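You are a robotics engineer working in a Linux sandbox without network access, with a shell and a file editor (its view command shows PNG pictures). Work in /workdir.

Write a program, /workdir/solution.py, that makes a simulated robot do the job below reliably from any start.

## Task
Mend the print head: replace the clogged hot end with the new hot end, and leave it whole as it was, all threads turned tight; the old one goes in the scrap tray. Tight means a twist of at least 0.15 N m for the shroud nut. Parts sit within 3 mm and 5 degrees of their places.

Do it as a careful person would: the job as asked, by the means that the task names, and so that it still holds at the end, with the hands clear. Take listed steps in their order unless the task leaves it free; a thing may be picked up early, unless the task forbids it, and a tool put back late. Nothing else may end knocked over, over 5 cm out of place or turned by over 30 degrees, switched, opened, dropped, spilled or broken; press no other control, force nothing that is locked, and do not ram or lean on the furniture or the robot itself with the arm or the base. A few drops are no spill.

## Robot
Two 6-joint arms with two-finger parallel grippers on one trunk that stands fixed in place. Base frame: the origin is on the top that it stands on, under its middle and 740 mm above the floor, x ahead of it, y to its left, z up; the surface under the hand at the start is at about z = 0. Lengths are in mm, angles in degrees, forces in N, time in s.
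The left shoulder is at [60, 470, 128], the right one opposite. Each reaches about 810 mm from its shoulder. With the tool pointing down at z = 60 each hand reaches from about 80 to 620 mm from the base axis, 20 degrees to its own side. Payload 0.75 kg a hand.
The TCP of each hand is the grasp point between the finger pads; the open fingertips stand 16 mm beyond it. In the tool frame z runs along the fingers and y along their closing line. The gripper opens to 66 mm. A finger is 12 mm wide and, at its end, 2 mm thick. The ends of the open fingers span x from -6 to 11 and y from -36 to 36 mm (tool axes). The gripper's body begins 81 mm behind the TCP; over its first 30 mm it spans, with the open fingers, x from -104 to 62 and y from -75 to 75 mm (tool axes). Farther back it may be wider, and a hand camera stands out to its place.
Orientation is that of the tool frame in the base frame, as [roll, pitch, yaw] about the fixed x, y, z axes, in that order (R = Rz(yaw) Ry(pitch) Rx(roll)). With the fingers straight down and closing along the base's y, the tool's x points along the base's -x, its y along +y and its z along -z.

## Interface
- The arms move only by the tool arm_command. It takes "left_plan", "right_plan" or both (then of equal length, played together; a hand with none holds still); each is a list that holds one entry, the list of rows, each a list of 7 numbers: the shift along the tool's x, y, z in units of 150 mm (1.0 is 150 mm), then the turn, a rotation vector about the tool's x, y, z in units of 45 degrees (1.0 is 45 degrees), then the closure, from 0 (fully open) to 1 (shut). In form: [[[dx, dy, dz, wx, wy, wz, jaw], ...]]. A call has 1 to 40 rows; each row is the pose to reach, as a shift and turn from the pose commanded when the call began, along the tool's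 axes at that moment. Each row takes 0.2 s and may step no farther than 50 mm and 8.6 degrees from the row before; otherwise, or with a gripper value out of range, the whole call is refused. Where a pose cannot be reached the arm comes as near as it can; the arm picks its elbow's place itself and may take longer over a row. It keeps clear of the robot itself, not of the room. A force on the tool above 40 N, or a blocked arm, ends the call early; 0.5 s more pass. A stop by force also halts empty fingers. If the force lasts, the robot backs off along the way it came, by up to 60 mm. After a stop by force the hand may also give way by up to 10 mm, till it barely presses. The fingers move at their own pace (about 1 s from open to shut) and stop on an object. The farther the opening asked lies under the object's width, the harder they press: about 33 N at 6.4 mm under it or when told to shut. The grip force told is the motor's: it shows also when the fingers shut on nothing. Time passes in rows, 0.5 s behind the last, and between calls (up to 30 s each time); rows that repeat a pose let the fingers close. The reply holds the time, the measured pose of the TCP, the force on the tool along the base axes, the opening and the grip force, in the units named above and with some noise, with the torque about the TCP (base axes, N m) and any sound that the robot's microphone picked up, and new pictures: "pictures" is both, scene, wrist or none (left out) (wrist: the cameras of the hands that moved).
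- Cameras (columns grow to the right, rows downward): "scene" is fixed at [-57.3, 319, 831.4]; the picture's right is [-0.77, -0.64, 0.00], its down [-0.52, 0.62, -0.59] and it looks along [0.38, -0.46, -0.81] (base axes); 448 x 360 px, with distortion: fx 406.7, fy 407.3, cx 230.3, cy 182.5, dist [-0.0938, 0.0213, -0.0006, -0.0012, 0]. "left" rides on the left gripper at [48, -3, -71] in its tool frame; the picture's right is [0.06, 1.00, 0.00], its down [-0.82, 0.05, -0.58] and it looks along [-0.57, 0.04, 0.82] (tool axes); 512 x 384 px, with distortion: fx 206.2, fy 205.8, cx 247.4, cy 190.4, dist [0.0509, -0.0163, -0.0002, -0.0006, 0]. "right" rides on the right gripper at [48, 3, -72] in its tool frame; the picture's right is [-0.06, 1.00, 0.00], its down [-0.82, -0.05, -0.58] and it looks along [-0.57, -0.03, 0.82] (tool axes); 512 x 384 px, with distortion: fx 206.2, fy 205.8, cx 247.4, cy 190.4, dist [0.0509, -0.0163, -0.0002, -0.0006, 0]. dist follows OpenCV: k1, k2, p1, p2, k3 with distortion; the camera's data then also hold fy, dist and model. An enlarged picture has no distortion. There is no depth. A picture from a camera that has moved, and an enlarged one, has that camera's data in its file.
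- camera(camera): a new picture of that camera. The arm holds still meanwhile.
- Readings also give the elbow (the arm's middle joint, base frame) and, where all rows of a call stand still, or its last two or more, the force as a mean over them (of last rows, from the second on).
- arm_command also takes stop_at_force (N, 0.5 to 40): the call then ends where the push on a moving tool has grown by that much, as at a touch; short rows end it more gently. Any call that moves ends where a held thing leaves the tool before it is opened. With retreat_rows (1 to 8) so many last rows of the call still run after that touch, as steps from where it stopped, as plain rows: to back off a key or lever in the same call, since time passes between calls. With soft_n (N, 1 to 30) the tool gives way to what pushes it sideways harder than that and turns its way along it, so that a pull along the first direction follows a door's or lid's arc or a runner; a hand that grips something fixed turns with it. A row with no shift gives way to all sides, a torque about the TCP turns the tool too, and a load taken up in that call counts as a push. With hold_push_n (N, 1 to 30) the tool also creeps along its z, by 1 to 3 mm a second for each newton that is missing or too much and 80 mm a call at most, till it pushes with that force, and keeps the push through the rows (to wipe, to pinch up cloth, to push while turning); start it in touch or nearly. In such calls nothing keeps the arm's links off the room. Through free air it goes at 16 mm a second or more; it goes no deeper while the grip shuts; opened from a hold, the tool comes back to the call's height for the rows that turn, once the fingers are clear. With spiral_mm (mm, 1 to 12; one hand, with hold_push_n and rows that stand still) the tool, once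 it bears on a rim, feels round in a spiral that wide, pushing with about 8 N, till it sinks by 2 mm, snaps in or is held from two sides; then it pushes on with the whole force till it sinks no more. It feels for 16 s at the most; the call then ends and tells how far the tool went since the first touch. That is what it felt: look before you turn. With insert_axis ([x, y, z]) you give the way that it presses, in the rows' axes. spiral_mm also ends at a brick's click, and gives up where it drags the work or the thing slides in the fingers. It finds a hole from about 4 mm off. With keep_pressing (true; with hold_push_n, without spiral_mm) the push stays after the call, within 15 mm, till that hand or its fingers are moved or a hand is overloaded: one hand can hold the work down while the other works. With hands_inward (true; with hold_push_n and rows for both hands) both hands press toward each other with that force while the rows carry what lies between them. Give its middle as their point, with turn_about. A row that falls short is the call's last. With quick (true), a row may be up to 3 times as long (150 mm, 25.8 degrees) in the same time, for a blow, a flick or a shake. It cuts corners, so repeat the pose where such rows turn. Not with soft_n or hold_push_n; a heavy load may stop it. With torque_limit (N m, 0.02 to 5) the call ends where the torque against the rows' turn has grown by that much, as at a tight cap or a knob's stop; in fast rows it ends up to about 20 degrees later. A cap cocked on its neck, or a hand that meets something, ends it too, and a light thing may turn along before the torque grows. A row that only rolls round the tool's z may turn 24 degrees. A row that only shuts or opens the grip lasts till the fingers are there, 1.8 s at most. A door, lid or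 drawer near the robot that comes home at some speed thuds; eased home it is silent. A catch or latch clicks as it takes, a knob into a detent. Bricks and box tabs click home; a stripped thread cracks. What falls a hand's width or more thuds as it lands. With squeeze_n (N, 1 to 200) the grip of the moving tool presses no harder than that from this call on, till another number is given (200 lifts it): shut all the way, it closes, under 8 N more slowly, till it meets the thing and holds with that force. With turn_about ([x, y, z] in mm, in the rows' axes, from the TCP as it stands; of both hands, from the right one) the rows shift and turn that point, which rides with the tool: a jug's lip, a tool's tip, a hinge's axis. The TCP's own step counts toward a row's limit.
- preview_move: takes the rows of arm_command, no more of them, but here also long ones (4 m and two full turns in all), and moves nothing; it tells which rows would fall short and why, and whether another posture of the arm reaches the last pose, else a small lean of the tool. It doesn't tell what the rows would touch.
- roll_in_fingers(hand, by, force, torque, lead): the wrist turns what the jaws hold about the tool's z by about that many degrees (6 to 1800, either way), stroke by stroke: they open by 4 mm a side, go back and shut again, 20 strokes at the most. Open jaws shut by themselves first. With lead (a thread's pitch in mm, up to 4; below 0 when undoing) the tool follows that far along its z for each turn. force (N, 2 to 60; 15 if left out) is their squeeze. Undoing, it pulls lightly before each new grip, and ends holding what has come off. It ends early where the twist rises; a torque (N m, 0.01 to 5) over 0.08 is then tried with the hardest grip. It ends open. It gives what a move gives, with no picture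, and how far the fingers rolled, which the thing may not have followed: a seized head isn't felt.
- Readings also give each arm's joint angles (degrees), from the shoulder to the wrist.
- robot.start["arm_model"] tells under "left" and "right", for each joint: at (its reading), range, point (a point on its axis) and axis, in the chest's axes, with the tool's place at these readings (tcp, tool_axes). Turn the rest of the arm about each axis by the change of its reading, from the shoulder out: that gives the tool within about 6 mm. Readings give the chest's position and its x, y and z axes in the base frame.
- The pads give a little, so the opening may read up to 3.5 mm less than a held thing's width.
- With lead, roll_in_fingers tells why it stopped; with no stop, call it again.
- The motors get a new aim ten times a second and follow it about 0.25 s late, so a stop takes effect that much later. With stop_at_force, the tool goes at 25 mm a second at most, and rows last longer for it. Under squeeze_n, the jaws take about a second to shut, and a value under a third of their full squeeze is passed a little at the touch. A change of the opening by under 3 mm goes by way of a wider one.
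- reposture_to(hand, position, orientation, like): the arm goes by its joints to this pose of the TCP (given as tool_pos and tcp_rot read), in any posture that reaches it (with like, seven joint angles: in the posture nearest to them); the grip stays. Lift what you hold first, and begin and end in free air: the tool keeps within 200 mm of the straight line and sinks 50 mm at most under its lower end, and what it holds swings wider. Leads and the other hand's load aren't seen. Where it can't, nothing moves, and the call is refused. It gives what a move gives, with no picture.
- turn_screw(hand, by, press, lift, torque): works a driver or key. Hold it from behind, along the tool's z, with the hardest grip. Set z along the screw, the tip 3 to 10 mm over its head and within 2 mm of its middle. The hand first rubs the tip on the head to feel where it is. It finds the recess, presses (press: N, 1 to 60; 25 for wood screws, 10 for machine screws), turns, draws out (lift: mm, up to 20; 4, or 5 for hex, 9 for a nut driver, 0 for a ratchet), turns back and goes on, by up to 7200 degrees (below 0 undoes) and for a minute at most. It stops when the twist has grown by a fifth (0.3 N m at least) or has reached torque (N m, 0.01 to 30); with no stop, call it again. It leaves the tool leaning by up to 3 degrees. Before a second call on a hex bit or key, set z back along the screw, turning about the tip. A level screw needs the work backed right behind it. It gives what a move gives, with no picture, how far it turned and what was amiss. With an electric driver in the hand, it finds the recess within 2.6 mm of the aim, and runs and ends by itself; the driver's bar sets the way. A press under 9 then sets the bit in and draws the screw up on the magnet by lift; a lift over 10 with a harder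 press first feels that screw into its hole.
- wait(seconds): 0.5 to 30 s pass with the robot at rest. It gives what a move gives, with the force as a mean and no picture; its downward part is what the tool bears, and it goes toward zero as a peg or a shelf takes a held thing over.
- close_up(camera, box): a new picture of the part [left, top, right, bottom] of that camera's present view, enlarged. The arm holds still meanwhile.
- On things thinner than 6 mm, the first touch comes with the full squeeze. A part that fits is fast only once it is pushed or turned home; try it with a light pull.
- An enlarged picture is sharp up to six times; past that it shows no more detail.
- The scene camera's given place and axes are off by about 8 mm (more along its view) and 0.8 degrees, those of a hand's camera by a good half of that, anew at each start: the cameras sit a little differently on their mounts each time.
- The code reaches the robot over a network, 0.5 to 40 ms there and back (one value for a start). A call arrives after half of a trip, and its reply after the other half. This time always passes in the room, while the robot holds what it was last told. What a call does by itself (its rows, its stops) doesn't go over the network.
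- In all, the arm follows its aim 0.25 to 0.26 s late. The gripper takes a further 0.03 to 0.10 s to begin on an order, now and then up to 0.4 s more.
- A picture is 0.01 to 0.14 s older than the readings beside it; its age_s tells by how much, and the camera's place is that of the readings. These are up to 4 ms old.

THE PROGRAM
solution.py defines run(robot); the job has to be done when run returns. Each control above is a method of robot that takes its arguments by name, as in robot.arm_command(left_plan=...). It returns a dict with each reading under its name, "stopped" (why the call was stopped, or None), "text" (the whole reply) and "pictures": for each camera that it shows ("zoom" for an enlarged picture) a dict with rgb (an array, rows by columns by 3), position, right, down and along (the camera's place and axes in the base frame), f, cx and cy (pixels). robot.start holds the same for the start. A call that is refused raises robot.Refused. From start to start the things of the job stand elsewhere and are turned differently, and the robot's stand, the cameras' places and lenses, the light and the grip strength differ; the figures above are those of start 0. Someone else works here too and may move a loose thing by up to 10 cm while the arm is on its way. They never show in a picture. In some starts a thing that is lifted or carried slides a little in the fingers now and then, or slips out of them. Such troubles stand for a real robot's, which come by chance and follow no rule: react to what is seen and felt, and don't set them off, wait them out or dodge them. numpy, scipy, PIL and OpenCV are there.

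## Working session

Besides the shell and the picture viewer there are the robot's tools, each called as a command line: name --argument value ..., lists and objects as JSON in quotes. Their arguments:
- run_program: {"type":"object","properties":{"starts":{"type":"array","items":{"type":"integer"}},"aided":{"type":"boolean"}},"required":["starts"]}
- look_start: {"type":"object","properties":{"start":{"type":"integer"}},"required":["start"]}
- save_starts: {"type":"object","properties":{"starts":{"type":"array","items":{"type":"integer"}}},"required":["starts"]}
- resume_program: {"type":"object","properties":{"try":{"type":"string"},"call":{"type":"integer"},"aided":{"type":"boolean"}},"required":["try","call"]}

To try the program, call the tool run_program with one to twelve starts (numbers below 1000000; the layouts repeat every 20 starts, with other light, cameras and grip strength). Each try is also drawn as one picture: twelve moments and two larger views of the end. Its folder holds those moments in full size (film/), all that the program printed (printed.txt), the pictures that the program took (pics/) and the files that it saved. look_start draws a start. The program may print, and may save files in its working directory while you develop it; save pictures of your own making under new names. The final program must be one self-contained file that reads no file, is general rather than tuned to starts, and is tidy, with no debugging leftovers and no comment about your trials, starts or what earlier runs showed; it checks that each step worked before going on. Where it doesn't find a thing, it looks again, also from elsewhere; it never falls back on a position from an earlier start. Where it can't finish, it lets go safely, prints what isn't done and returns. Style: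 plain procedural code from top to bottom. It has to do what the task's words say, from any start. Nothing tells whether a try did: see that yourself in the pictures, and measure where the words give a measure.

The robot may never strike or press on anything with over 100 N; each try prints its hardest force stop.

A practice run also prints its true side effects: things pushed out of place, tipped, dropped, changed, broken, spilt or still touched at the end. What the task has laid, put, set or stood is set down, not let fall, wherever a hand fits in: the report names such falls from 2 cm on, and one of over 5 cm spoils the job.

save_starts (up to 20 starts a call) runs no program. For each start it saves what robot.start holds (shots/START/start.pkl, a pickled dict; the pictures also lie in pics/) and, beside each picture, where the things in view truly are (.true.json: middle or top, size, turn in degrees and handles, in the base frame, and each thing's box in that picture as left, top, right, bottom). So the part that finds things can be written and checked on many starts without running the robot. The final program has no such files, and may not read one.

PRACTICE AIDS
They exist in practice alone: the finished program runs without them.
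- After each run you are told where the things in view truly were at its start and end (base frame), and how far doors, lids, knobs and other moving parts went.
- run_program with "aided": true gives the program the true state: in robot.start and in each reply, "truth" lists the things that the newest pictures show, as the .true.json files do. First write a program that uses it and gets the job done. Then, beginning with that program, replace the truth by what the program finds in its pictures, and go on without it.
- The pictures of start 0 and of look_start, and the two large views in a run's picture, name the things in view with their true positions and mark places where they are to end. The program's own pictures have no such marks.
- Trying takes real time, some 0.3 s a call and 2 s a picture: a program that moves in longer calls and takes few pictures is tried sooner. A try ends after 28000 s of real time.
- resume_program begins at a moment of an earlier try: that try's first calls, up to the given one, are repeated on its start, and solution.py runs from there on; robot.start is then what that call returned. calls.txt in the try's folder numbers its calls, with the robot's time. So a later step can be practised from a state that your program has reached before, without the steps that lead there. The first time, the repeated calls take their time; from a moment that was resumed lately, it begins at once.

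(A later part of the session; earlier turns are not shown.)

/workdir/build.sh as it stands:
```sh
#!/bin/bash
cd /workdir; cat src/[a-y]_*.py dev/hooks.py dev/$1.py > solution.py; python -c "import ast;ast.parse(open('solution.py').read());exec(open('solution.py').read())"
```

run_program --starts '[200,201,202,203,204,205,206,207,208,209,210,211]' --aided false

```text
start 200: the program ran to its end; ended at 1051 s after 565 calls; force stops 0; side effects: none; picture: runs/036_start200/film.png
truly, at the start (base frame, mm): new hot end middle [399.0, -24.0, 11.0], turned 178.0 degrees; neck clamp middle [307.0, 60.0, 43.0], turned -90.0 degrees; cooling fan middle [279.0, 60.0, 46.0], turned -90.0 degrees; fan shroud middle [282.0, 60.0, 46.0], turned -90.0 degrees; shroud nut middle [307.0, 89.0, 62.0], turned -90.0 degrees; shroud nut middle [307.0, 31.0, 62.0], turned -90.0 degrees; clogged hot end middle [275.0, 60.0, 29.0], turned -90.0 degrees; scrap top [252.0, -220.0, 4.0], turned -117.0 degrees; scrap tray middle [252.0, -220.0, 12.0], turned -117.0 degrees; leaflet middle [566.0, 5.0, 133.0], turned -94.0 degrees
truly, at the end (base frame, mm): new hot end middle [275.0, 60.0, 29.0], turned -90.0 degrees; neck clamp middle [307.0, 60.0, 43.0], turned -89.0 degrees; cooling fan middle [279.0, 60.0, 46.0], turned -90.0 degrees; fan shroud middle [282.0, 60.0, 46.0], turned -90.0 degrees; shroud nut middle [307.0, 89.0, 62.0], turned -56.0 degrees; shroud nut middle [307.0, 31.0, 62.0], turned 164.0 degrees; clogged hot end middle [250.0, -216.0, 15.0], turned -117.0 degrees; scrap top [253.0, -220.0, 4.0], turned -117.0 degrees; scrap tray middle [253.0, -220.0, 12.0], turned -117.0 degrees
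The print head is mended.

start 201: the program ran to its end; ended at 1041 s after 553 calls; force stops 0; side effects: none; picture: runs/036_start201/film.png
truly, at the start (base frame, mm): new hot end middle [262.0, -40.0, 11.0], turned -129.0 degrees; neck clamp middle [307.0, 60.0, 43.0], turned -90.0 degrees; cooling fan middle [279.0, 60.0, 46.0], turned -90.0 degrees; fan shroud middle [282.0, 60.0, 46.0], turned -90.0 degrees; shroud nut middle [307.0, 89.0, 62.0], turned -90.0 degrees; shroud nut middle [307.0, 31.0, 62.0], turned -90.0 degrees; clogged hot end middle [275.0, 60.0, 29.0], turned -90.0 degrees; scrap top [183.0, -189.0, 4.0], turned 40.0 degrees; leaflet middle [532.0, 133.0, 133.0], turned -84.0 degrees; scrap tray middle [183.0, -189.0, 12.0], turned 40.0 degrees
truly, at the end (base frame, mm): new hot end middle [275.0, 60.0, 29.0], turned -89.0 degrees; cooling fan middle [279.0, 60.0, 46.0], turned -90.0 degrees; fan shroud middle [282.0, 60.0, 46.0], turned -90.0 degrees; shroud nut middle [307.0, 89.0, 62.0], turned -57.0 degrees; shroud nut middle [307.0, 31.0, 62.0], turned 166.0 degrees; clogged hot end middle [181.0, -184.0, 15.0], turned -140.0 degrees; scrap top [183.0, -189.0, 4.0], turned 40.0 degrees; scrap tray middle [183.0, -189.0, 12.0], turned 40.0 degrees; leaflet middle [532.0, 133.0, 133.0], turned -84.0 degrees
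Setback: the clamp lies elsewhere now.
Setback: the clamp has slipped.
The print head is mended.

start 202: the program ran to its end; ended at 1120 s after 606 calls; force stops 0; side effects: none; picture: runs/036_start202/film.png
truly, at the start (base frame, mm): new hot end middle [384.0, -121.0, 11.0], turned 152.0 degrees; neck clamp middle [307.0, 60.0, 43.0], turned -90.0 degrees; cooling fan middle [279.0, 60.0, 46.0], turned -90.0 degrees; fan shroud middle [282.0, 60.0, 46.0], turned -90.0 degrees; shroud nut middle [307.0, 89.0, 62.0], turned -90.0 degrees; shroud nut middle [307.0, 31.0, 62.0], turned -90.0 degrees; clogged hot end middle [275.0, 60.0, 29.0], turned -90.0 degrees; scrap top [205.0, -148.0, 4.0], turned -115.0 degrees; scrap tray middle [205.0, -148.0, 12.0], turned -115.0 degrees; leaflet middle [537.0, 81.0, 133.0], turned -91.0 degrees
truly, at the end (base frame, mm): new hot end middle [275.0, 60.0, 29.0], turned -90.0 degrees; neck clamp middle [307.0, 60.0, 43.0], turned -90.0 degrees; cooling fan middle [279.0, 60.0, 46.0], turned -90.0 degrees; fan shroud middle [282.0, 60.0, 46.0], turned -90.0 degrees; shroud nut middle [307.0, 89.0, 62.0], turned 87.0 degrees; shroud nut middle [307.0, 31.0, 62.0], turned 158.0 degrees; clogged hot end middle [201.0, -147.0, 15.0], turned -115.0 degrees; scrap top [205.0, -147.0, 4.0], turned -115.0 degrees; scrap tray middle [205.0, -147.0, 12.0], turned -115.0 degrees; leaflet middle [537.0, 81.0, 133.0], turned -91.0 degrees
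Setback: the fan doesn't go in.
The print head is mended.

start 203: the program ran to its end; ended at 1036 s after 532 calls; force stops 0; side effects: none; picture: runs/036_start203/film.png
truly, at the start (base frame, mm): new hot end middle [354.0, 105.0, 11.0], turned -20.0 degrees; neck clamp middle [257.0, 60.0, 43.0], turned -90.0 degrees; cooling fan middle [229.0, 60.0, 46.0], turned -90.0 degrees; fan shroud middle [232.0, 60.0, 46.0], turned -90.0 degrees; shroud nut middle [257.0, 89.0, 62.0], turned -90.0 degrees; shroud nut middle [257.0, 31.0, 62.0], turned -90.0 degrees; clogged hot end middle [225.0, 60.0, 29.0], turned -90.0 degrees; scrap top [263.0, -162.0, 4.0], turned 163.0 degrees; leaflet middle [516.0, -8.0, 133.0], turned -89.0 degrees; scrap tray middle [263.0, -162.0, 12.0], turned 163.0 degrees
truly, at the end (base frame, mm): new hot end middle [225.0, 60.0, 29.0], turned -90.0 degrees; neck clamp middle [257.0, 60.0, 43.0], turned -90.0 degrees; cooling fan middle [229.0, 60.0, 46.0], turned -90.0 degrees; fan shroud middle [233.0, 59.0, 46.0], turned -90.0 degrees; shroud nut middle [257.0, 89.0, 62.0], turned 81.0 degrees; shroud nut middle [257.0, 31.0, 62.0], turned 124.0 degrees; clogged hot end middle [265.0, -156.0, 15.0], turned 163.0 degrees; scrap top [263.0, -162.0, 4.0], turned 163.0 degrees; scrap tray middle [263.0, -162.0, 12.0], turned 163.0 degrees
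The print head is mended.

start 204: the program ran to its end; ended at 1081 s after 551 calls; force stops 0; side effects: none; picture: runs/036_start204/film.png
truly, at the start (base frame, mm): new hot end middle [388.0, 203.0, 11.0], turned -59.0 degrees; neck clamp middle [357.0, 60.0, 43.0], turned -90.0 degrees; cooling fan middle [329.0, 60.0, 46.0], turned -90.0 degrees; fan shroud middle [332.0, 60.0, 46.0], turned -90.0 degrees; shroud nut middle [357.0, 89.0, 62.0], turned -90.0 degrees; shroud nut middle [357.0, 31.0, 62.0], turned -90.0 degrees; clogged hot end middle [325.0, 60.0, 29.0], turned -90.0 degrees; scrap top [341.0, -176.0, 4.0], turned -107.0 degrees; scrap tray middle [341.0, -176.0, 12.0], turned -107.0 degrees; leaflet middle [608.0, -16.0, 133.0], turned -90.0 degrees
truly, at the end (base frame, mm): new hot end middle [325.0, 60.0, 29.0], turned -90.0 degrees; neck clamp middle [357.0, 60.0, 43.0], turned -90.0 degrees; cooling fan middle [329.0, 60.0, 46.0], turned -90.0 degrees; fan shroud middle [333.0, 60.0, 46.0], turned -90.0 degrees; shroud nut middle [357.0, 89.0, 62.0], turned 8.0 degrees; shroud nut middle [357.0, 31.0, 62.0], turned 92.0 degrees; clogged hot end middle [337.0, -173.0, 15.0], turned -107.0 degrees; scrap top [342.0, -176.0, 4.0], turned -107.0 degrees; scrap tray middle [342.0, -176.0, 12.0], turned -107.0 degrees
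Setback: stopped in row 10 (left hand): the held thing left the tool; the commanded pose is now the measured one.
Setback: the clogged hot end lies elsewhere now.
The print head is mended.

start 205: the program ran to its end; ended at 1004 s after 531 calls; force stops 0; side effects: none; picture: runs/036_start205/film.png
truly, at the start (base frame, mm): new hot end middle [195.0, -86.0, 11.0], turned -82.0 degrees; neck clamp middle [207.0, 60.0, 43.0], turned -90.0 degrees; cooling fan middle [179.0, 60.0, 46.0], turned -90.0 degrees; fan shroud middle [182.0, 60.0, 46.0], turned -90.0 degrees; shroud nut middle [207.0, 89.0, 62.0], turned -90.0 degrees; shroud nut middle [207.0, 31.0, 62.0], turned -90.0 degrees; clogged hot end middle [175.0, 60.0, 29.0], turned -90.0 degrees; scrap top [30.0, -167.0, 4.0], turned 147.0 degrees; leaflet middle [400.0, 5.0, 133.0], turned -94.0 degrees; scrap tray middle [30.0, -167.0, 12.0], turned 147.0 degrees
truly, at the end (base frame, mm): new hot end middle [175.0, 60.0, 29.0], turned -90.0 degrees; neck clamp middle [207.0, 60.0, 43.0], turned -90.0 degrees; cooling fan middle [179.0, 60.0, 46.0], turned -90.0 degrees; fan shroud middle [182.0, 59.0, 46.0], turned -90.0 degrees; shroud nut middle [207.0, 89.0, 62.0], turned -72.0 degrees; shroud nut middle [207.0, 31.0, 62.0], turned 171.0 degrees; clogged hot end middle [27.0, -169.0, 15.0], turned -33.0 degrees; scrap top [29.0, -165.0, 4.0], turned 147.0 degrees; scrap tray middle [29.0, -165.0, 12.0], turned 147.0 degrees; leaflet middle [400.0, 5.0, 133.0], turned -94.0 degrees
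The print head is mended.

start 206: the program ran to its end; ended at 1103 s after 554 calls; force stops 0; side effects: none; picture: runs/036_start206/film.png
truly, at the start (base frame, mm): new hot end middle [329.0, -60.0, 11.0], turned -54.0 degrees; neck clamp middle [257.0, 60.0, 43.0], turned -90.0 degrees; cooling fan middle [229.0, 60.0, 46.0], turned -90.0 degrees; fan shroud middle [232.0, 60.0, 46.0], turned -90.0 degrees; shroud nut middle [257.0, 89.0, 62.0], turned -90.0 degrees; shroud nut middle [257.0, 31.0, 62.0], turned -90.0 degrees; clogged hot end middle [225.0, 60.0, 29.0], turned -90.0 degrees; scrap top [278.0, -233.0, 4.0], turned 153.0 degrees; leaflet middle [511.0, 24.0, 133.0], turned -89.0 degrees; scrap tray middle [278.0, -233.0, 12.0], turned 153.0 degrees
truly, at the end (base frame, mm): new hot end middle [225.0, 60.0, 29.0], turned -90.0 degrees; neck clamp middle [257.0, 60.0, 43.0], turned -90.0 degrees; cooling fan middle [229.0, 60.0, 46.0], turned -90.0 degrees; fan shroud middle [233.0, 60.0, 46.0], turned -90.0 degrees; shroud nut middle [257.0, 89.0, 62.0], turned 73.0 degrees; shroud nut middle [257.0, 31.0, 62.0], turned 169.0 degrees; clogged hot end middle [280.0, -229.0, 15.0], turned 153.0 degrees; scrap top [279.0, -233.0, 4.0], turned 153.0 degrees; scrap tray middle [279.0, -233.0, 12.0], turned 153.0 degrees
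The print head is mended.

start 207: the program ran to its end; ended at 1040 s after 559 calls; force stops 0; side effects: none; picture: runs/036_start207/film.png
truly, at the start (base frame, mm): new hot end middle [184.0, -41.0, 11.0], turned 132.0 degrees; neck clamp middle [357.0, 60.0, 43.0], turned -90.0 degrees; cooling fan middle [329.0, 60.0, 46.0], turned -90.0 degrees; fan shroud middle [332.0, 60.0, 46.0], turned -90.0 degrees; shroud nut middle [357.0, 89.0, 62.0], turned -90.0 degrees; shroud nut middle [357.0, 31.0, 62.0], turned -90.0 degrees; clogged hot end middle [325.0, 60.0, 29.0], turned -90.0 degrees; scrap top [262.0, -231.0, 4.0], turned -78.0 degrees; scrap tray middle [262.0, -231.0, 12.0], turned -78.0 degrees; leaflet middle [580.0, 44.0, 133.0], turned -95.0 degrees
truly, at the end (base frame, mm): new hot end middle [325.0, 60.0, 29.0], turned -90.0 degrees; neck clamp middle [357.0, 60.0, 43.0], turned -90.0 degrees; cooling fan middle [329.0, 60.0, 46.0], turned -90.0 degrees; fan shroud middle [333.0, 60.0, 46.0], turned -90.0 degrees; shroud nut middle [357.0, 89.0, 62.0], turned 3.0 degrees; shroud nut middle [357.0, 31.0, 62.0], turned 72.0 degrees; clogged hot end middle [258.0, -231.0, 15.0], turned -78.0 degrees; scrap top [263.0, -231.0, 4.0], turned -78.0 degrees; scrap tray middle [263.0, -231.0, 12.0], turned -78.0 degrees
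Setback: the clamp lies elsewhere now.
Setback: the fan isn't where it was.
Setback: the fan isn't where it was.
The print head is mended.

start 208: the program ran to its end; ended at 1028 s after 553 calls; force stops 0; side effects: none; picture: runs/036_start208/film.png
truly, at the start (base frame, mm): new hot end middle [279.0, -74.0, 11.0], turned -66.0 degrees; neck clamp middle [307.0, 60.0, 43.0], turned -90.0 degrees; cooling fan middle [279.0, 60.0, 46.0], turned -90.0 degrees; fan shroud middle [282.0, 60.0, 46.0], turned -90.0 degrees; shroud nut middle [307.0, 89.0, 62.0], turned -90.0 degrees; shroud nut middle [307.0, 31.0, 62.0], turned -90.0 degrees; clogged hot end middle [275.0, 60.0, 29.0], turned -90.0 degrees; scrap top [324.0, -219.0, 4.0], turned -91.0 degrees; scrap tray middle [324.0, -219.0, 12.0], turned -91.0 degrees; leaflet middle [544.0, 155.0, 133.0], turned -95.0 degrees
truly, at the end (base frame, mm): new hot end middle [275.0, 60.0, 29.0], turned -90.0 degrees; neck clamp middle [307.0, 60.0, 43.0], turned -90.0 degrees; cooling fan middle [279.0, 60.0, 46.0], turned -90.0 degrees; fan shroud middle [283.0, 60.0, 46.0], turned -90.0 degrees; shroud nut middle [307.0, 89.0, 62.0], turned 4.0 degrees; shroud nut middle [307.0, 31.0, 62.0], turned 166.0 degrees; clogged hot end middle [321.0, -217.0, 15.0], turned -91.0 degrees; scrap top [325.0, -219.0, 4.0], turned -91.0 degrees; scrap tray middle [325.0, -219.0, 12.0], turned -91.0 degrees; leaflet middle [544.0, 155.0, 133.0], turned -95.0 degrees
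Setback: the fan has slipped.
Setback: the clogged hot end lies elsewhere now.
The print head is mended.

start 209: the program ran to its end; ended at 1022 s after 559 calls; force stops 0; side effects: none; picture: runs/036_start209/film.png
truly, at the start (base frame, mm): new hot end middle [294.0, -63.0, 11.0], turned 96.0 degrees; neck clamp middle [307.0, 60.0, 43.0], turned -90.0 degrees; cooling fan middle [279.0, 60.0, 46.0], turned -90.0 degrees; fan shroud middle [282.0, 60.0, 46.0], turned -90.0 degrees; shroud nut middle [307.0, 89.0, 62.0], turned -90.0 degrees; shroud nut middle [307.0, 31.0, 62.0], turned -90.0 degrees; clogged hot end middle [275.0, 60.0, 29.0], turned -90.0 degrees; scrap top [226.0, -215.0, 4.0], turned -116.0 degrees; scrap tray middle [226.0, -215.0, 12.0], turned -116.0 degrees; leaflet middle [581.0, -48.0, 133.0], turned -91.0 degrees
truly, at the end (base frame, mm): new hot end middle [275.0, 60.0, 29.0], turned -90.0 degrees; cooling fan middle [279.0, 60.0, 46.0], turned -90.0 degrees; fan shroud middle [283.0, 60.0, 46.0], turned -90.0 degrees; shroud nut middle [307.0, 89.0, 62.0], turned -38.0 degrees; shroud nut middle [307.0, 31.0, 62.0], turned 179.0 degrees; clogged hot end middle [224.0, -212.0, 15.0], turned -115.0 degrees; scrap top [227.0, -215.0, 4.0], turned -116.0 degrees; scrap tray middle [227.0, -215.0, 12.0], turned -116.0 degrees
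Setback: the clamp lies elsewhere now.
The print head is mended.

start 210: the program ran to its end; ended at 1045 s after 571 calls; force stops 0; side effects: none; picture: runs/036_start210/film.png
truly, at the start (base frame, mm): new hot end middle [419.0, 155.0, 11.0], turned -5.0 degrees; neck clamp middle [307.0, 60.0, 43.0], turned -90.0 degrees; cooling fan middle [279.0, 60.0, 46.0], turned -90.0 degrees; fan shroud middle [282.0, 60.0, 46.0], turned -90.0 degrees; shroud nut middle [307.0, 89.0, 62.0], turned -90.0 degrees; shroud nut middle [307.0, 31.0, 62.0], turned -90.0 degrees; clogged hot end middle [275.0, 60.0, 29.0], turned -90.0 degrees; scrap top [317.0, -275.0, 4.0], turned -127.0 degrees; scrap tray middle [317.0, -275.0, 12.0], turned -127.0 degrees; leaflet middle [584.0, 1.0, 133.0], turned -91.0 degrees
truly, at the end (base frame, mm): new hot end middle [275.0, 60.0, 29.0], turned -90.0 degrees; neck clamp middle [307.0, 60.0, 43.0], turned -90.0 degrees; cooling fan middle [279.0, 60.0, 46.0], turned -90.0 degrees; fan shroud middle [283.0, 61.0, 46.0], turned -90.0 degrees; shroud nut middle [307.0, 89.0, 62.0], turned -131.0 degrees; shroud nut middle [307.0, 31.0, 62.0], turned 133.0 degrees; clogged hot end middle [313.0, -271.0, 15.0], turned -127.0 degrees; scrap top [317.0, -275.0, 4.0], turned -127.0 degrees; scrap tray middle [317.0, -275.0, 12.0], turned -127.0 degrees
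Setback: the left nut doesn't go in.
The print head is mended.

start 211: the program ran to its end; ended at 982 s after 527 calls; force stops 0; side effects: none; picture: runs/036_start211/film.png
truly, at the start (base frame, mm): new hot end middle [381.0, -15.0, 11.0], turned -19.0 degrees; neck clamp middle [307.0, 60.0, 43.0], turned -90.0 degrees; cooling fan middle [279.0, 60.0, 46.0], turned -90.0 degrees; fan shroud middle [282.0, 60.0, 46.0], turned -90.0 degrees; shroud nut middle [307.0, 89.0, 62.0], turned -90.0 degrees; shroud nut middle [307.0, 31.0, 62.0], turned -90.0 degrees; clogged hot end middle [275.0, 60.0, 29.0], turned -90.0 degrees; scrap top [356.0, -286.0, 4.0], turned -103.0 degrees; leaflet middle [527.0, 73.0, 133.0], turned -92.0 degrees; scrap tray middle [356.0, -286.0, 12.0], turned -103.0 degrees
truly, at the end (base frame, mm): new hot end middle [275.0, 60.0, 29.0], turned -90.0 degrees; neck clamp middle [307.0, 60.0, 43.0], turned -90.0 degrees; cooling fan middle [279.0, 60.0, 46.0], turned -90.0 degrees; fan shroud middle [283.0, 59.0, 46.0], turned -90.0 degrees; shroud nut middle [307.0, 89.0, 62.0], turned -1.0 degrees; shroud nut middle [307.0, 31.0, 62.0], turned 113.0 degrees; clogged hot end middle [351.0, -284.0, 15.0], turned -103.0 degrees; scrap top [356.0, -286.0, 4.0], turned -103.0 degrees; scrap tray middle [356.0, -286.0, 12.0], turned -103.0 degrees; leaflet middle [527.0, 73.0, 133.0], turned -92.0 degrees
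The print head is mended.
```

```bash
cd /workdir; cp solution.py old/solution_036.py; cp -r src old/src_036; for s in 43 50 57; do echo == $s; grep "measure.*clogged hot end(\(table\|astray\|tray\))" runs/035_start$s/notes.txt | head -8; done; cat dev/x11.py; cat dev/withck.sh; ls runs/035_start55 | head -30
```

```text
== 43
[343 813s] measure #117 clogged hot end(astray) 0.89 0.9 o0.91 -> [0.1 0.1 0.1] [ 1.5 -0.   0.2]
[347 828s] measure #118 clogged hot end(astray) 0.85 0.85 o0.85 -> [ 1.3  0.3 -1. ] [ 0.5 -0.4 -0.1]
[350 831s] measure #120 clogged hot end(astray) 0.89 0.91 o0.84 -> [-0.2 -0.1 -0.1] [90.2  1.9 -0.3]
[353 834s] measure #122 clogged hot end(astray) 0.89 0.91 o0.87 -> [ 0.3  0.2 -0.3] [90.   1.5 -0.6]
[356 837s] measure #124 clogged hot end(astray) 0.89 0.91 o0.85 -> [-0.2  0.1 -0.2] [ 0.1 -0.4 -0.5]
[359 840s] measure #126 clogged hot end(astray) 0.86 0.87 o0.87 -> [ 0.4 -0.2 -0.3] [-0.   2.9 -0.5]
[370 867s] measure #128 clogged hot end(astray) 0.07 0.06 0.07 0.06 -> NONE
[376 900s] measure #131 clogged hot end(astray) 0.81 0.97 o0.93 -> [ 0.1 -2.  -0.5] [89.9  0.3 -1.2]
== 50
[369 967s] measure #133 clogged hot end(astray) 0.53 0.51 0.53 0.52 -> NONE
[375 1002s] measure #137 clogged hot end(astray) 0.79 0.73 o0.84 -> [0.3 0.2 0.2] [0.6 0.1 0.4]
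[379 1016s] measure #138 clogged hot end(astray) 0.92 0.82 o0.93 -> [-0.4  1.3 -0.8] [ 0.4 -0.   0.3]
[382 1019s] measure #140 clogged hot end(astray) 0.87 0.81 o0.94 -> [-0.1 -0.5 -0.7] [0.2 0.2 0. ]
[394 1039s] measure #143 clogged hot end(astray) 0.85 0.76 o0.90 -> [-0.2  0.2 -0.4] [0.  0.1 0.1]
[399 1056s] measure #144 clogged hot end(table) 0.94 0.86 o0.91 -> [ 0.2 -0.8  0.4] [-0.3 -0.1 -0.3]
[401 1058s] measure #145 clogged hot end(table) 0.95 0.87 o0.93 -> [0.  0.6 0.1] [-0.4 -0.1 -0. ]
[421 1122s] measure #153 clogged hot end(table) 0.86 0.79 o0.91 -> [-0.1 -0.2 -0.2] [0.5 0.2 0. ]
== 57
[240 477s] measure #71 clogged hot end(astray) 0.95 o0.93 -> [-0.3 -0.2  0.1] [0.  0.4 0. ]
[244 493s] measure #72 clogged hot end(table) 0.94 o0.92 -> [ 0.1 -1.3 -0.4] [ 0.1  0.2 -0.1]
[246 495s] measure #73 clogged hot end(table) 0.95 o0.93 -> [ 0.4 -0.1  0.1] [ 0.1  0.1 -0. ]
[268 557s] measure #79 clogged hot end(astray) 0.59 0.65 0.69 0.69 0.75 o0.89 -> [-0.1 -0.  -2.8] [88.9 -3.8  3.9]
[273 588s] measure #82 clogged hot end(astray) 0.71 0.71 0.71 0.7 0.78 o0.83 -> [-0.4  0.1 -0. ] [89.3  0.1  0.2]
[278 625s] measure #85 clogged hot end(astray) 0.79 0.83 o0.88 -> [-0.1  0.1  0.8] [89.7 -0.6  0.6]
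[287 699s] measure #90 clogged hot end(astray) 0.68 0.68 0.55 0.68 0.77 o0.86 -> [ 0.   0.3 -0.3] [90.6 -0.   0. ]
[292 734s] measure #93 clogged hot end(astray) 0.74 0.74 0.74 0.75 0.83 o0.83 -> [0.1 0.3 1.2] [89.6 -0.4  0.3]
# deliberate drops: the fingers open at a random moment of a carry
_rng=np.random.default_rng();_mv=move;_go=go_over;DROP=dict(on=False,n=0)
def go_over(job,arm,target):
    held=things_on(job,arm['name'])
    DROP['on']=bool(held) and DROP['n']<6 and _rng.random()<0.3 and held[0]['name']
    try: _go(job,arm,target)
    finally: DROP['on']=False
_cmd=command
def command(arm,rows,aim,**o):
    if DROP['on']:
        rows=np.array(rows);k=_rng.integers(0,max(1,len(rows)-4));rows[k:k+3,6]=max(0,1-(arm['opening']+6)/66)
        DROP['n']+=1;note('PRINT DROP',DROP['on'],k,len(rows));DROP['on']=False
    return _cmd(arm,rows,aim,**o)
_run=run
def run(robot):
    DROP['n']=0;_run(robot)
run=guarded(run)
#!/bin/bash
# withck.sh xN RUN CALL START
cd /workdir; ./build.sh $1; python - $2 $3 $4 <<'P'
import sys,pickle,numpy as np,zlib,base64
run,call,start=sys.argv[1:]
s=pickle.load(open(f'shots/{start}/start.pkl','rb'));s.pop('truth',None)
for p in s['pictures'].values(): p['rgb']=np.zeros_like(p['rgb'])
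z=lambda b:'__import__("zlib").decompress(__import__("base64").b64decode(%r))'%base64.b64encode(zlib.compress(b))
open('solution.py','a').write('\nCK=%s\nSTART=%s\n'%(z(open(f'runs/{run}/ck_{int(call):03d}.pkl','rb').read()),z(pickle.dumps(s))))
P
calls.txt
ck_000.pkl
ck_042.pkl
ck_128.pkl
ck_1743.pkl
ck_209.pkl
ck_225.pkl
ck_247.pkl
ck_263.pkl
film
film.png
log.pkl
notes.txt
pics
printed.txt
s000.png
s001.png
s002.png
s003.png
s004.png
s005.png
s006.png
s007.png
s008.png
s009.png
s010.png
s011.png
s012.png
s013.png
s014.png
```

View /workdir/runs/036_start204/film.png

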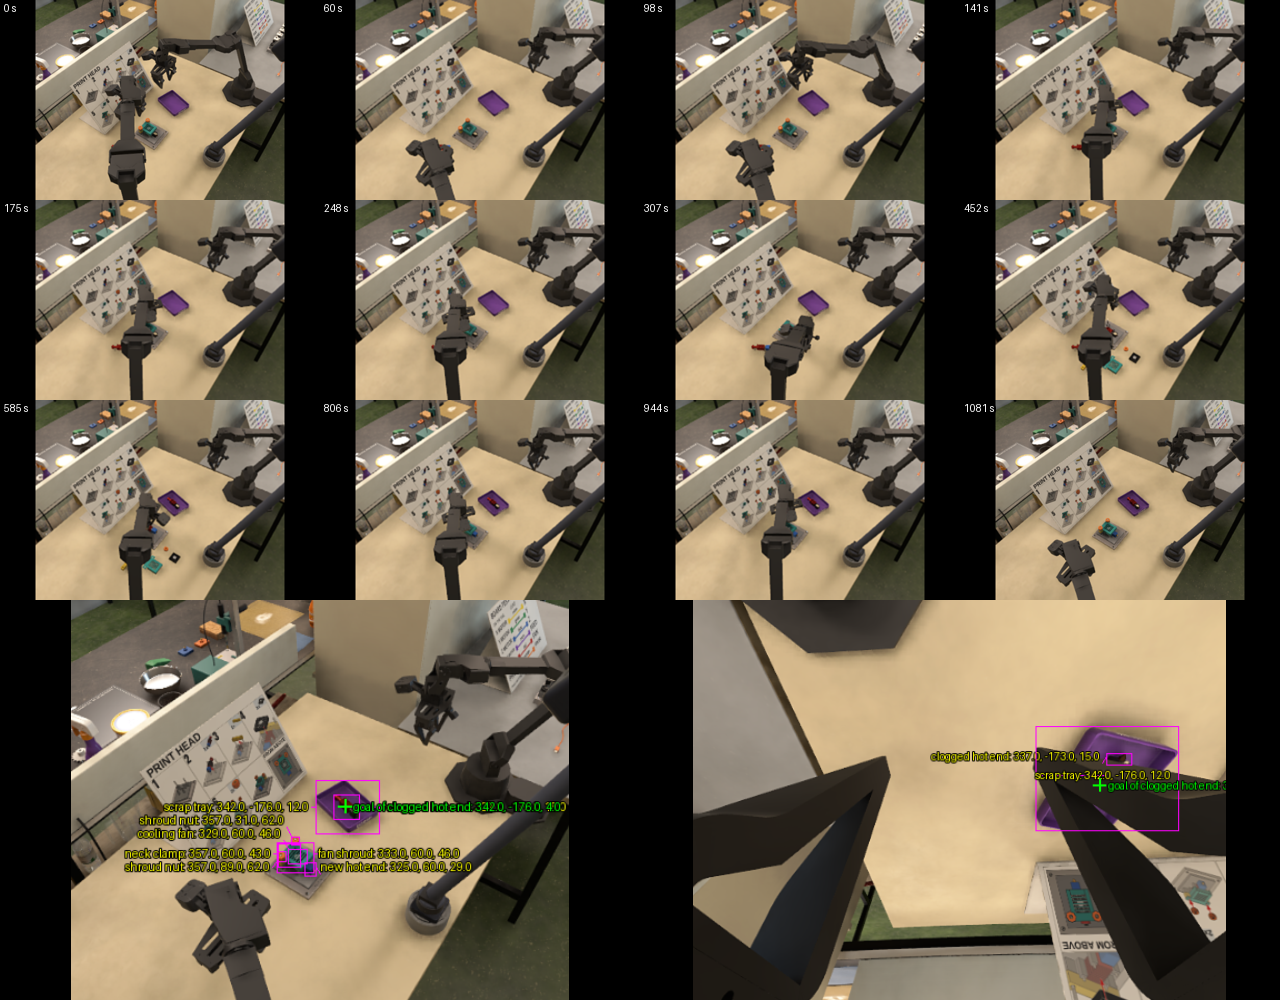

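```bash
cd /workdir; grep -n "PRINT" runs/035_start50/notes.txt | head -30; n=$(grep -n "nowhere" runs/035_start50/notes.txt | head -1 | cut -d: -f1); head -$n runs/035_start50/notes.txt | grep "measure.*hot end(\(table\|astray\|tray\))" | tail -6; echo; n=$(grep -n "nowhere" runs/035_start43/notes.txt | head -1 | cut -d: -f1); head -$n runs/035_start43/notes.txt | grep "measure.*hot end(\(table\|astray\|tray\))" | tail -6; grep -n "apart(" src/*.py
```

```text
177:[154 318s] PRINT DROP shroud 9 17
196:[157 323s] PRINT Setback: the shroud has slipped.
357:[221 568s] PRINT Setback: stopped in row 9 (left hand): the held thing left the tool; the commanded pose is now the measured one.
503:[282 769s] PRINT DROP fan 5 18
521:[285 774s] PRINT Setback: the fan has slipped.
583:[303 818s] PRINT Setback: the fan lies elsewhere now.
594:[312 847s] PRINT DROP fan 2 18
612:[315 852s] PRINT Setback: the fan has slipped.
656:[355 916s] PRINT DROP clogged hot end 1 17
674:[358 921s] PRINT Setback: the clogged hot end has slipped.
744:[405 1065s] PRINT DROP clogged hot end 8 23
765:[410 1073s] PRINT Setback: the clogged hot end has slipped.
810:[430 1138s] PRINT DROP clogged hot end 0 10
828:[433 1141s] PRINT Setback: the clogged hot end has slipped.
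1638:[913 2600s] PRINT Setback: the clogged hot end is nowhere to be seen.
1850:[999 3070s] PRINT Setback: the clogged hot end is nowhere to be seen.
2068:[1087 3505s] PRINT Setback: the clogged hot end is nowhere to be seen.
2298:[1176 3926s] PRINT Setback: the clogged hot end is nowhere to be seen.
2472:[1248 4266s] PRINT Setback: the clogged hot end is nowhere to be seen.
2646:[1320 4593s] PRINT Setback: the clogged hot end is nowhere to be seen.
2877:[1409 5034s] PRINT Setback: the clogged hot end is nowhere to be seen.
3062:[1483 5368s] PRINT Setback: the clogged hot end is nowhere to be seen.
3236:[1555 5709s] PRINT Setback: the clogged hot end is nowhere to be seen.
3408:[1627 6056s] PRINT Setback: the clogged hot end is nowhere to be seen.
3582:[1699 6416s] PRINT Setback: the clogged hot end is nowhere to be seen.
3611:[1712 6467s] PRINT The print head is mended.
[884 2431s] measure #321 clogged hot end(tray) 0.71 0.71 0.71 0.71 0.89 o0.76 -> [-0.8 -0.7  2.3] [87.3 -1.6 -2.2]
[889 2466s] measure #324 clogged hot end(tray) 0.8 0.86 o0.76 -> [ 0.2  0.  -0.3] [90.2  0.  -0.2]
[897 2508s] measure #328 clogged hot end(tray) 0.74 0.74 0.74 0.74 0.75 o0.75 -> [-0.   0.6 -0.4] [ 0.1  0.1 -0.3]
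[903 2543s] measure #331 clogged hot end(tray) 0.67 0.67 0.68 0.44 0.71 o0.56 -> [-0.4 -0.6  1.7] [87.3  1.2 -0.5]
[908 2573s] measure #334 clogged hot end(tray) 0.7 0.69 0.7 0.71 0.78 o0.64 -> [-0.5  0.4 -0.3] [90.4 -0.6 -0. ]
[913 2600s] measure #337 clogged hot end(tray) 0.74 0.74 0.74 0.74 0.84 o0.90 -> [-0.1 -0.1 -0.7] [90.1 -0.1  0.1]

[442 1217s] measure #160 clogged hot end(table) 0.78 0.85 o0.79 -> [ 0.5  0.4 -0.6] [90.  -0.3  0.1]
[447 1246s] measure #163 clogged hot end(table) 0.79 0.87 o0.83 -> [-0.4  0.2  1.2] [90.1  0.6  0.6]
[452 1269s] measure #166 clogged hot end(table) 0.76 0.75 0.6 0.76 0.81 o0.88 -> [0.1 0.3 0.4] [90.   0.5 -0.2]
[457 1292s] measure #169 clogged hot end(table) 0.71 0.7 0.59 0.7 0.84 o0.88 -> [-0.2  0.4  1.6] [89.7  0.1  0.1]
[465 1335s] measure #173 clogged hot end(table) 0.71 0.71 0.71 0.71 0.88 o0.76 -> [ 0.  -0.3 -0.3] [90.1 -0.4  0.3]
[470 1343s] measure #176 clogged hot end(table) 0.88 0.92 o0.85 -> [-0.1 -0.1 -0.5] [90.4 -0.2  0.1]
src/a_geom.py:47:def apart(first, second):
src/d_arm.py:108:        size = max(apart(forward(arm, before)[0], forward(arm, aim)[0]) / (49, 8.5))
src/d_arm.py:177:            stalls = stalls + [sag] if held_up or (apart(T, hand(arm)) < (0.3, 0.7)).all() else []
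src/e_see.py:175:    return min(twins, key=lambda T: tilt_of(T) + 0.2 * apart(former, T)[1])
src/f_way.py:60:    return sum((apart(T, other) < (50, 25)).all() for other in job["tried"])
src/f_way.py:66:    distance, angle = apart(T, forward(arm, q)[0])
src/f_way.py:189:    if seen is None or apart(first, seen)[0] > 8:
src/g_job.py:24:        if (apart(first, place) > (15, 25)).any() or tilt_of(place @ inv(first)) > 9:
src/g_job.py:26:        if apart(hand(arm), drawn_back(place @ grip, hover))[0] < 4 or not looks_left:
src/g_job.py:32:    if apart(hand(arm), target)[0] < 10:
src/g_job.py:34:    if apart(hand(arm), target)[0] > 5:
src/g_job.py:143:    if seen is None or apart(tray["at"], seen)[0] > 15:
```

```bash
cd /workdir; cat src/d_arm.py; cat dev/hooks.py; cat dev/x16.py; cat dev/x14.py; cat dev/x6.py
```

```text
# ---------------------------------------------------------------- moving an arm

JOINTS = [0, 1, 3, 4, 5, 6]
FULL_OPENING = 66.0
POINTING_DOWN = np.diag([-1.0, 1, -1, 1])
USUAL_DRAG = np.array([0.15, 0.8, 0.5, 0.22, 0.22, 0.2])
MOST_SAG = np.array([2, 2, 2, 2.5, 2.5, 4])


class Setback(Exception):
    """A step did not work; the message says what was seen or felt."""


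def make_arm(robot, name):
    start, model = robot.start, robot.start["arm_model"][name]
    chest, tool = np.eye(4), np.eye(4)
    chest[:3, :3], chest[:3, 3] = np.transpose(start["chest axes"]), start["chest position"]
    tool[:3, :3], tool[:3, 3] = Rotation.from_matrix(np.transpose(model["tool_axes"])).as_matrix(), model["tcp"]
    arm = dict(robot=robot, name=name, zero=np.array(model["at"])[JOINTS], tool=chest @ tool,
               limits=np.array(model["range"])[JOINTS], points=apply(chest, np.array(model["point"])[JOINTS]),
               axes=unit(np.array(model["axis"])[JOINTS]) @ chest[:3, :3].T,
               bias=np.zeros(6),                      # true joint angles minus those read
               sag=np.array([0, -0.35, 0, 0, 0, 0]),  # aim minus angle, midway through the friction
               drag=USUAL_DRAG,                       # how far a moving joint trails that
               gap=start[name + "_opening"], hemmed_in=False)
    take_readings(arm, start)
    arm["aim"] = arm["q"].copy()
    arm["mount"] = inv(forward(arm, arm["q"])[0]) @ make_view(start["pictures"][name])["given"]
    return arm


def forward(arm, q):
    """The tool's pose at these joint angles, and its shift and turn per degree of each."""
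    T, axes, points = np.eye(4), [], []
    for axis, point, angle in zip(arm["axes"], arm["points"], q - arm["zero"]):
        axes.append(T[:3, :3] @ axis)
        points.append(apply(T, point))
        link = pose(turn=axis * angle)
        link[:3, 3] = point - link[:3, :3] @ point
        T = T @ link
    T = T @ arm["tool"]
    return T, np.vstack([np.radians(np.cross(axes, T[:3, 3] - points)).T, np.transpose(axes)])


def solve(arm, target, q):
    for _ in range(40):
        T, J = forward(arm, q)
        error = np.r_[target[:3, 3] - T[:3, 3], turn_of(target @ inv(T))]
        if norm(error) < 0.005:
            break
        step = np.linalg.solve(J.T @ J + 1e-3 * np.eye(6), J.T @ error)
        q = q + step / max(1, np.abs(step[:5]).max() / 15)
        q[:5] = np.clip(q[:5], *arm["limits"][:5].T)
    return q


def take_readings(arm, reply):
    name = arm["name"]
    T = pose(reply[name + "_tool_pos"])
    T[:3, :3] = Rotation.from_euler("xyz", reply[name + "_tcp_rot"], degrees=True).as_matrix()
    arm["q"] = solve(arm, T, np.array(reply[name + "_joint angles"])[JOINTS])
    arm["opening"] = reply[name + "_opening"]


def hand(arm):
    """Where the tool truly is, as far as known."""
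    return forward(arm, arm["q"] + arm["bias"])[0]


def wrist_at(arm, T):
    return apply(T @ inv(arm["tool"]), arm["points"][4])


def stretch(arm, T):
    """The distance from shoulder to wrist for this tool pose, as a share of the arm's length."""
    shoulder, elbow, wrist = arm["points"][[1, 2, 4]]
    return norm(wrist_at(arm, T) - shoulder) / (norm(elbow - shoulder) + norm(wrist - elbow))


def within_reach(arm, T):
    """The pose, leant outward as far as the arm's length makes necessary."""
    axis = unit(np.cross(T[:3, 3] - arm["points"][1], [0, 0, 1]))
    for angle in np.arange(0, 60, 0.5):
        leant = turned(T, T[:3, 3], axis * angle)
        if stretch(arm, leant) < 0.99:
            break
    return leant


def command(arm, rows, aim, **options):
    """Plays rows that end at this joint aim; a stop leaves the aim where the arm is. Returns why it stopped."""
    reply = arm["robot"].arm_command(**{arm["name"] + "_plan": [np.array(rows).tolist()]}, **options)
    take_readings(arm, reply)
    arm["hemmed_in"] = "out of reach" in reply["text"] and not reply["stopped"]
    if arm["hemmed_in"]:
        arm["aim"] = arm["q"] + arm["sag"]
        return "the %s arm fell short" % arm["name"]
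    arm["aim"] = arm["q"].copy() if reply["stopped"] else aim
    return reply["stopped"]


def send(arm, aims):
    """Plays a list of joint aims, in as many rows and calls as that takes."""
    steps = []
    for before, aim in zip([arm["aim"]] + aims, aims):
        size = max(apart(forward(arm, before)[0], forward(arm, aim)[0]) / (49, 8.5))
        steps += list(np.linspace(before, aim, 2 if size < 1 else int(2 * size) + 2)[1:])
    while steps:
        begin, rows = inv(forward(arm, arm["aim"])[0]), []
        for aim in steps[:40]:
            change = begin @ forward(arm, aim)[0]
            if norm(turn_of(change)) > 170:
                break
            rows.append(np.r_[change[:3, 3] / 150, turn_of(change) / 45, 1 - arm["gap"] / FULL_OPENING])
        stopped = command(arm, rows, steps[len(rows) - 1])
        if stopped:
            raise Setback(stopped)
        steps = steps[len(rows):]


def follow(arm, path, free=True):
    """Runs through joint angles, aiming ahead by the friction, and relaxes at the end. Free moves teach it."""
    steps = np.diff(np.vstack([arm["q"], path]), axis=0)
    ways = np.sign(steps) * (np.abs(steps).sum(0) > 0.04)
    aims = list(path + arm["sag"] + arm["drag"] * ways)
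    send(arm, [arm["q"] + arm["sag"] + 0.8 * arm["drag"] * ways[0]] + aims + [aims[-1], path[-1] + arm["sag"]])
    if free:
        sure = (np.abs(steps[-3:].sum(0)) > 0.15) & (ways[-3:] == ways[-1]).all(0)
        short = np.clip(path[-1] - arm["q"], -0.6, 0.6) * sure
        beyond = path[-1] - np.clip(path[-1], arm["q"] - arm["drag"] - 0.15, arm["q"] + arm["drag"] + 0.15)
        arm["sag"] = np.clip(arm["sag"] + 0.3 * short + 0.6 * np.clip(beyond, -0.8, 0.8), -MOST_SAG, MOST_SAG)
        arm["drag"] = np.clip(arm["drag"] + 0.08 * short * ways[-1], 0.5 * USUAL_DRAG, 1.5 * USUAL_DRAG)


def line_to(arm, begin, target, pace):
    """Joint angles along a straight line from the angles begin to a true pose, pace mm apart."""
    here = forward(arm, begin + arm["bias"])[0]
    end = solve(arm, within_reach(arm, target), begin + arm["bias"])
    end[5] = np.clip(wrap(end[5]), *(arm["limits"][5] + [3, -3]))
    change = end - arm["bias"] - begin
    turn = max(norm(turn_of(inv(here) @ target)), abs(change[5] - change[0]))
    count = int(max(norm(target[:3, 3] - here[:3, 3]) / pace, turn / 6.5)) + 1
    path = []
    for share in np.arange(1, count + 1) / count:
        q = begin + arm["bias"] + change * share
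        T = forward(arm, q)[0]
        T[:3, 3] = here[:3, 3] + (target[:3, 3] - here[:3, 3]) * share
        path.append(solve(arm, within_reach(arm, T), q) - arm["bias"])
    return path


def move(arm, *targets, pace=22.0, free=True):
    path = [arm["q"]]
    for target in targets:
        path += line_to(arm, path[-1], target, pace)
    follow(arm, np.array(path[1:]), free)


def wiggle(arm, target):
    """Moves slowly while the wrist swings the fingertips round a small circle."""
    path = np.array(line_to(arm, arm["q"], target, norm(target[:3, 3] - hand(arm)[:3, 3]) / 8.5))
    path[:-1, 3:5] += ring(0.28, count=len(path) - 1)
    follow(arm, path, free=False)


def settle(arm, target, point=(0, 0, 16), within=0.45):
    """Brings a point of the tool onto its place, unless something is in the way; the wrist does the fine work."""
    stalls = []
    for _ in range(6):
        T, J = forward(arm, arm["q"] + arm["bias"])
        miss, turn, sag = apply(target, point) - apply(T, point), turn_of(target @ inv(T)), arm["sag"]
        if (np.abs([norm(miss[:2]), miss[2], norm(turn[:2]), turn[2]]) > np.add(within, (1.5, 0.7, 0.5, 2.5))).any():
            move(arm, target, pace=6)
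            held_up = miss[2] < -2.5 and hand(arm)[2, 3] > T[2, 3] - 0.4
            stalls = stalls + [sag] if held_up or (apart(T, hand(arm)) < (0.3, 0.7)).all() else []
        elif norm(miss[:2]) > within or abs(turn[2]) > 1.5 * within:
            J[:3] += np.radians(np.cross(J[3:].T, T[:3, :3] @ point)).T
            step = np.linalg.solve(J[np.ix_([0, 1, 5], [3, 4, 5])], np.r_[miss[:2], turn[2]])
            follow(arm, (arm["q"] + np.r_[0, 0, 0, step])[None])
        else:
            return
        if len(stalls) == 2:
            arm["sag"] = stalls[0]
            return


def set_gap(arm, gap):
    arm["gap"] = min(gap, FULL_OPENING)
    send(arm, [arm["aim"]])


def roll(arm, angle, rate=24, **options):
    """Lets the fingers reach their opening, then turns the tool about its axis, anticlockwise as seen from above.

    Returns whether the torque ended the turn.
    """
    angles = np.linspace(0, angle, int(abs(angle) / rate) + 2)
    rows = [[0, 0, 0, 0, 0, -angle / 45, 1 - arm["gap"] / FULL_OPENING] for angle in angles]
    stopped = command(arm, rows, arm["aim"] + [0, 0, 0, 0, 0, angle * roll_sense(arm)], **options)
    if stopped and "torque" not in stopped:
        raise Setback(stopped)
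    return bool(stopped)


def roll_sense(arm):
    """1 if the last joint counts anticlockwise with the tool pointing down, else -1."""
    return -np.sign(arm["axes"][5] @ arm["tool"][:3, 2])


def room_to_roll(arm, way):
    """How far the wrist can still roll, anticlockwise for way 1 and clockwise for -1."""
    return arm["limits"][5, 1] - 10 - way * arm["aim"][5] * roll_sense(arm)

# ======================= development hooks (not part of the final program)
import pickle as _pk, time as _time, traceback as _tb, sys as _sys
np.set_printoptions(precision=2,suppress=True,linewidth=220)
DEV=dict(log=[],last={},f=None,n=0,arms={})
def note(*a):
    if DEV['f'] is None: DEV['f']=open('notes.txt','w')
    print('[%d %.0fs]'%(DEV['n'],DEV['last'].get('clock',0)),*a,file=DEV['f'],flush=True)
def p6(T): return '%s %s'%(T[:3,3].round(1),turn_of(T).round(1))
def h6(arm): return p6(hand(arm)@POINTING_DOWN)
class Spy:
    def __init__(s,r): s.r=r; s.start=r.start; s.Refused=r.Refused; DEV['last']=dict(r.start); DEV['log']=[]; DEV['n']=0; DEV['f']=None
    def __getattr__(s,n):
        def f(**k):
            r=getattr(s.r,n)(**k); DEV['n']+=1
            DEV['last'].update({a:b for a,b in r.items() if a not in('pictures','text')})
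            for c,p in (r.get('pictures') or {}).items():
                DEV['log'].append(dict(cam=k.get('camera',c),box=k.get('box'),call=DEV['n'],tag=_sys._getframe(2).f_code.co_name,pic={a:b for a,b in p.items() if a!='rgb'},truth=r.get('truth'),state={a:b for a,b in DEV['last'].items() if a not in('pictures','text','arm_model','truth')}))
                cv2.imwrite('s%03d.png'%(len(DEV['log'])-1),p['rgb'][:,:,::-1])
            if r.get('stopped'): note('STOP',n,r['stopped'][:110])
            for l in r['text'].split('\n'):
                if 'sound' in l or 'hear' in l or 'out of reach' in l: note('SOUND',l[-130:])
            return r
        return f
def dump(): _pk.dump(DEV['log'],open('log.pkl','wb'))
def ft(arm): return 'F%s T%s op %s ff %s'%tuple(DEV['last'][arm['name']+k] for k in('_wrist_force','_torque','_opening','_finger_force'))
def guarded(fn):
    def run(robot):
        try: fn(Spy(robot))
        except Exception: note(_tb.format_exc()); print(_tb.format_exc()[-200:])
        dump()
    return run
def checkpoint(tag,state):
    def strip(x):
        if isinstance(x,dict): return {k:strip(v) for k,v in x.items() if k not in('robot','shape','rgb')}
        if isinstance(x,list): return [strip(v) for v in x]
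        return x
    note('CHECKPOINT',tag);_pk.dump((DEV['n'],strip(state)),open('ck_%s.pkl'%tag.replace(' ','_'),'wb'))
def tr(n): return [(t['centre'],t['yaw'],t['tilt']) for t in DEV['last'].get('truth') or [] if n in t['name'] and 'centre' in t]
def _wrap(name,show):
    f=globals()[name]
    def g(*a,**k):
        try: r=f(*a,**k)
        except Setback as e:
            note('!!',name,e); raise
        try: note(name,show(r,*a,**k))
        except Exception as e: note(name,'?',repr(e))
        return r
    globals()[name]=g
_fit=fit
def fit(view,group,*a,**k):
    r=_fit(view,group,*a,**k);DEV.setdefault('shares',[]).append(round(float(r[1]),2));return r
_lp=likely_poses
def likely_poses(*a,**k):
    r=_lp(*a,**k);DEV.setdefault('shares',[]).append('o%.2f'%r[0][0]);return r
def _sh(): return ' '.join(map(str,DEV.pop('shares',[])))
def _me(r,job,view,thing,guess,slack):
    r=r[0]
    DEV['log'][-1].setdefault('meas',[]).append(dict(name=thing['name'],guess=guess,slack=slack,seen=r))
    d=None if r is None else inv(guess@pose(thing['middle']))@r@pose(thing['middle'])
    return '#%d %s(%s) %s -> %s'%(len(DEV['log'])-1,thing['name'],thing['on'],_sh(),'NONE' if r is None else p6(d))
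def _state(job): return dict(things={n:{k:t[k] for k in t if k not in THINGS[n]} for n,t in job['things'].items()},arms={n:{k:v for k,v in a.items() if k!='robot'} for n,a in job['arms'].items()},rest={k:v for k,v in job.items() if k not in('robot','things','arms')})
def restore(job,st):
    for n in st['things']: job['things'][n].update(st['things'][n])
    for n in st['arms']: job['arms'][n].update(st['arms'][n])
    job.update(st['rest'])
_look=look
def look(job,camera,*a,**k):
    v=_look(job,camera,*a,**k);DEV['log'][-1].update(tag=_sys._getframe(1).f_code.co_name,T=v['T'],job=_pk.loads(_pk.dumps(_state(job))));return v
def ck(job,tag):
    note('CHECKPOINT',tag);_pk.dump((DEV['n'],_state(job)),open('ck_%03d.pkl'%DEV['n'],'wb'));dump()
_persist=persist
def persist(job,step,*a):
    ck(job,step.__name__+' '+' '.join(x if isinstance(x,str) else x['name'] for x in a));r=_persist(job,step,*a);note('STEP',r);return r
def print(*a,_p=print,**k): _p(*a,**k);k or note('PRINT',*a)
_wrap('measure',_me)
_wrap('calibrate_camera',lambda r,job,arm:'%s %s %s'%(r,_sh(),p6(arm['mount'])))
_wrap('find',lambda r,job,t:'%s %s %s'%(t['name'],t['on'],p6(t['at'])))
_wrap('calibrate_arms',lambda r,job:'%s bias %s %s'%(p6(job['things']['head']['at']),*[a['bias'] for a in job['arms'].values()]))
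_wrap('wiggle',lambda r,arm,T:'z %.1f err %s %s'%(hand(arm)[2,3],(hand(arm)[:3,3]-T[:3,3]).round(1),ft(arm)))
_wrap('lower',lambda r,job,arm,p,seat:'%s %.1f'%(p['name'],r))
_wrap('move',lambda r,arm,*T,**k:'%s %s err %s %s'%(arm['name'][0],h6(arm),(hand(arm)[:3,3]-T[-1][:3,3]).round(1),ft(arm) if k.get('free') is False else ''))
_wrap('settle',lambda r,arm,T,point=(0,0,16),**k:'err %s %s'%((apply(hand(arm),point)-apply(T,point)).round(1),turn_of(hand(arm)@inv(T)).round(1)))
_wrap('roll',lambda r,arm,angle,*a,**k:'%.0f q6 %.1f %s %s'%(angle,arm['q'][5],h6(arm),ft(arm)))
for _n in('pick_up','set_down','mount','tighten'): _wrap(_n,lambda r,job,arm,p,*a:'=== %s %s on %s %s'%(arm['name'],p['name'],p['on'],p6(p['at'] if p['on']!='head' else inv(p['home'])@p['at'])))
def resumed(robot,f,start):
    import pickle
    n,st=pickle.loads(f);s0=pickle.loads(start)
    real=robot.start;robot.start=s0
    job=make_job(robot);restore(job,st)
    for a in job['arms'].values(): take_readings(a,real)
    return job
def run(robot):
    job=resumed(robot,CK,START);p=job['things']['new hot end']
    print(persist(job,bring,p,'table'),p['on'],tilt_of(p['at']).round(),tr('new'))
run=guarded(run)
def run(robot):
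    job=resumed(robot,CK,START);job['things']['shroud']['on']=None
    print(persist(job,bring,job['things']['shroud'],'head'))
run=guarded(run)
run=guarded(run)
```

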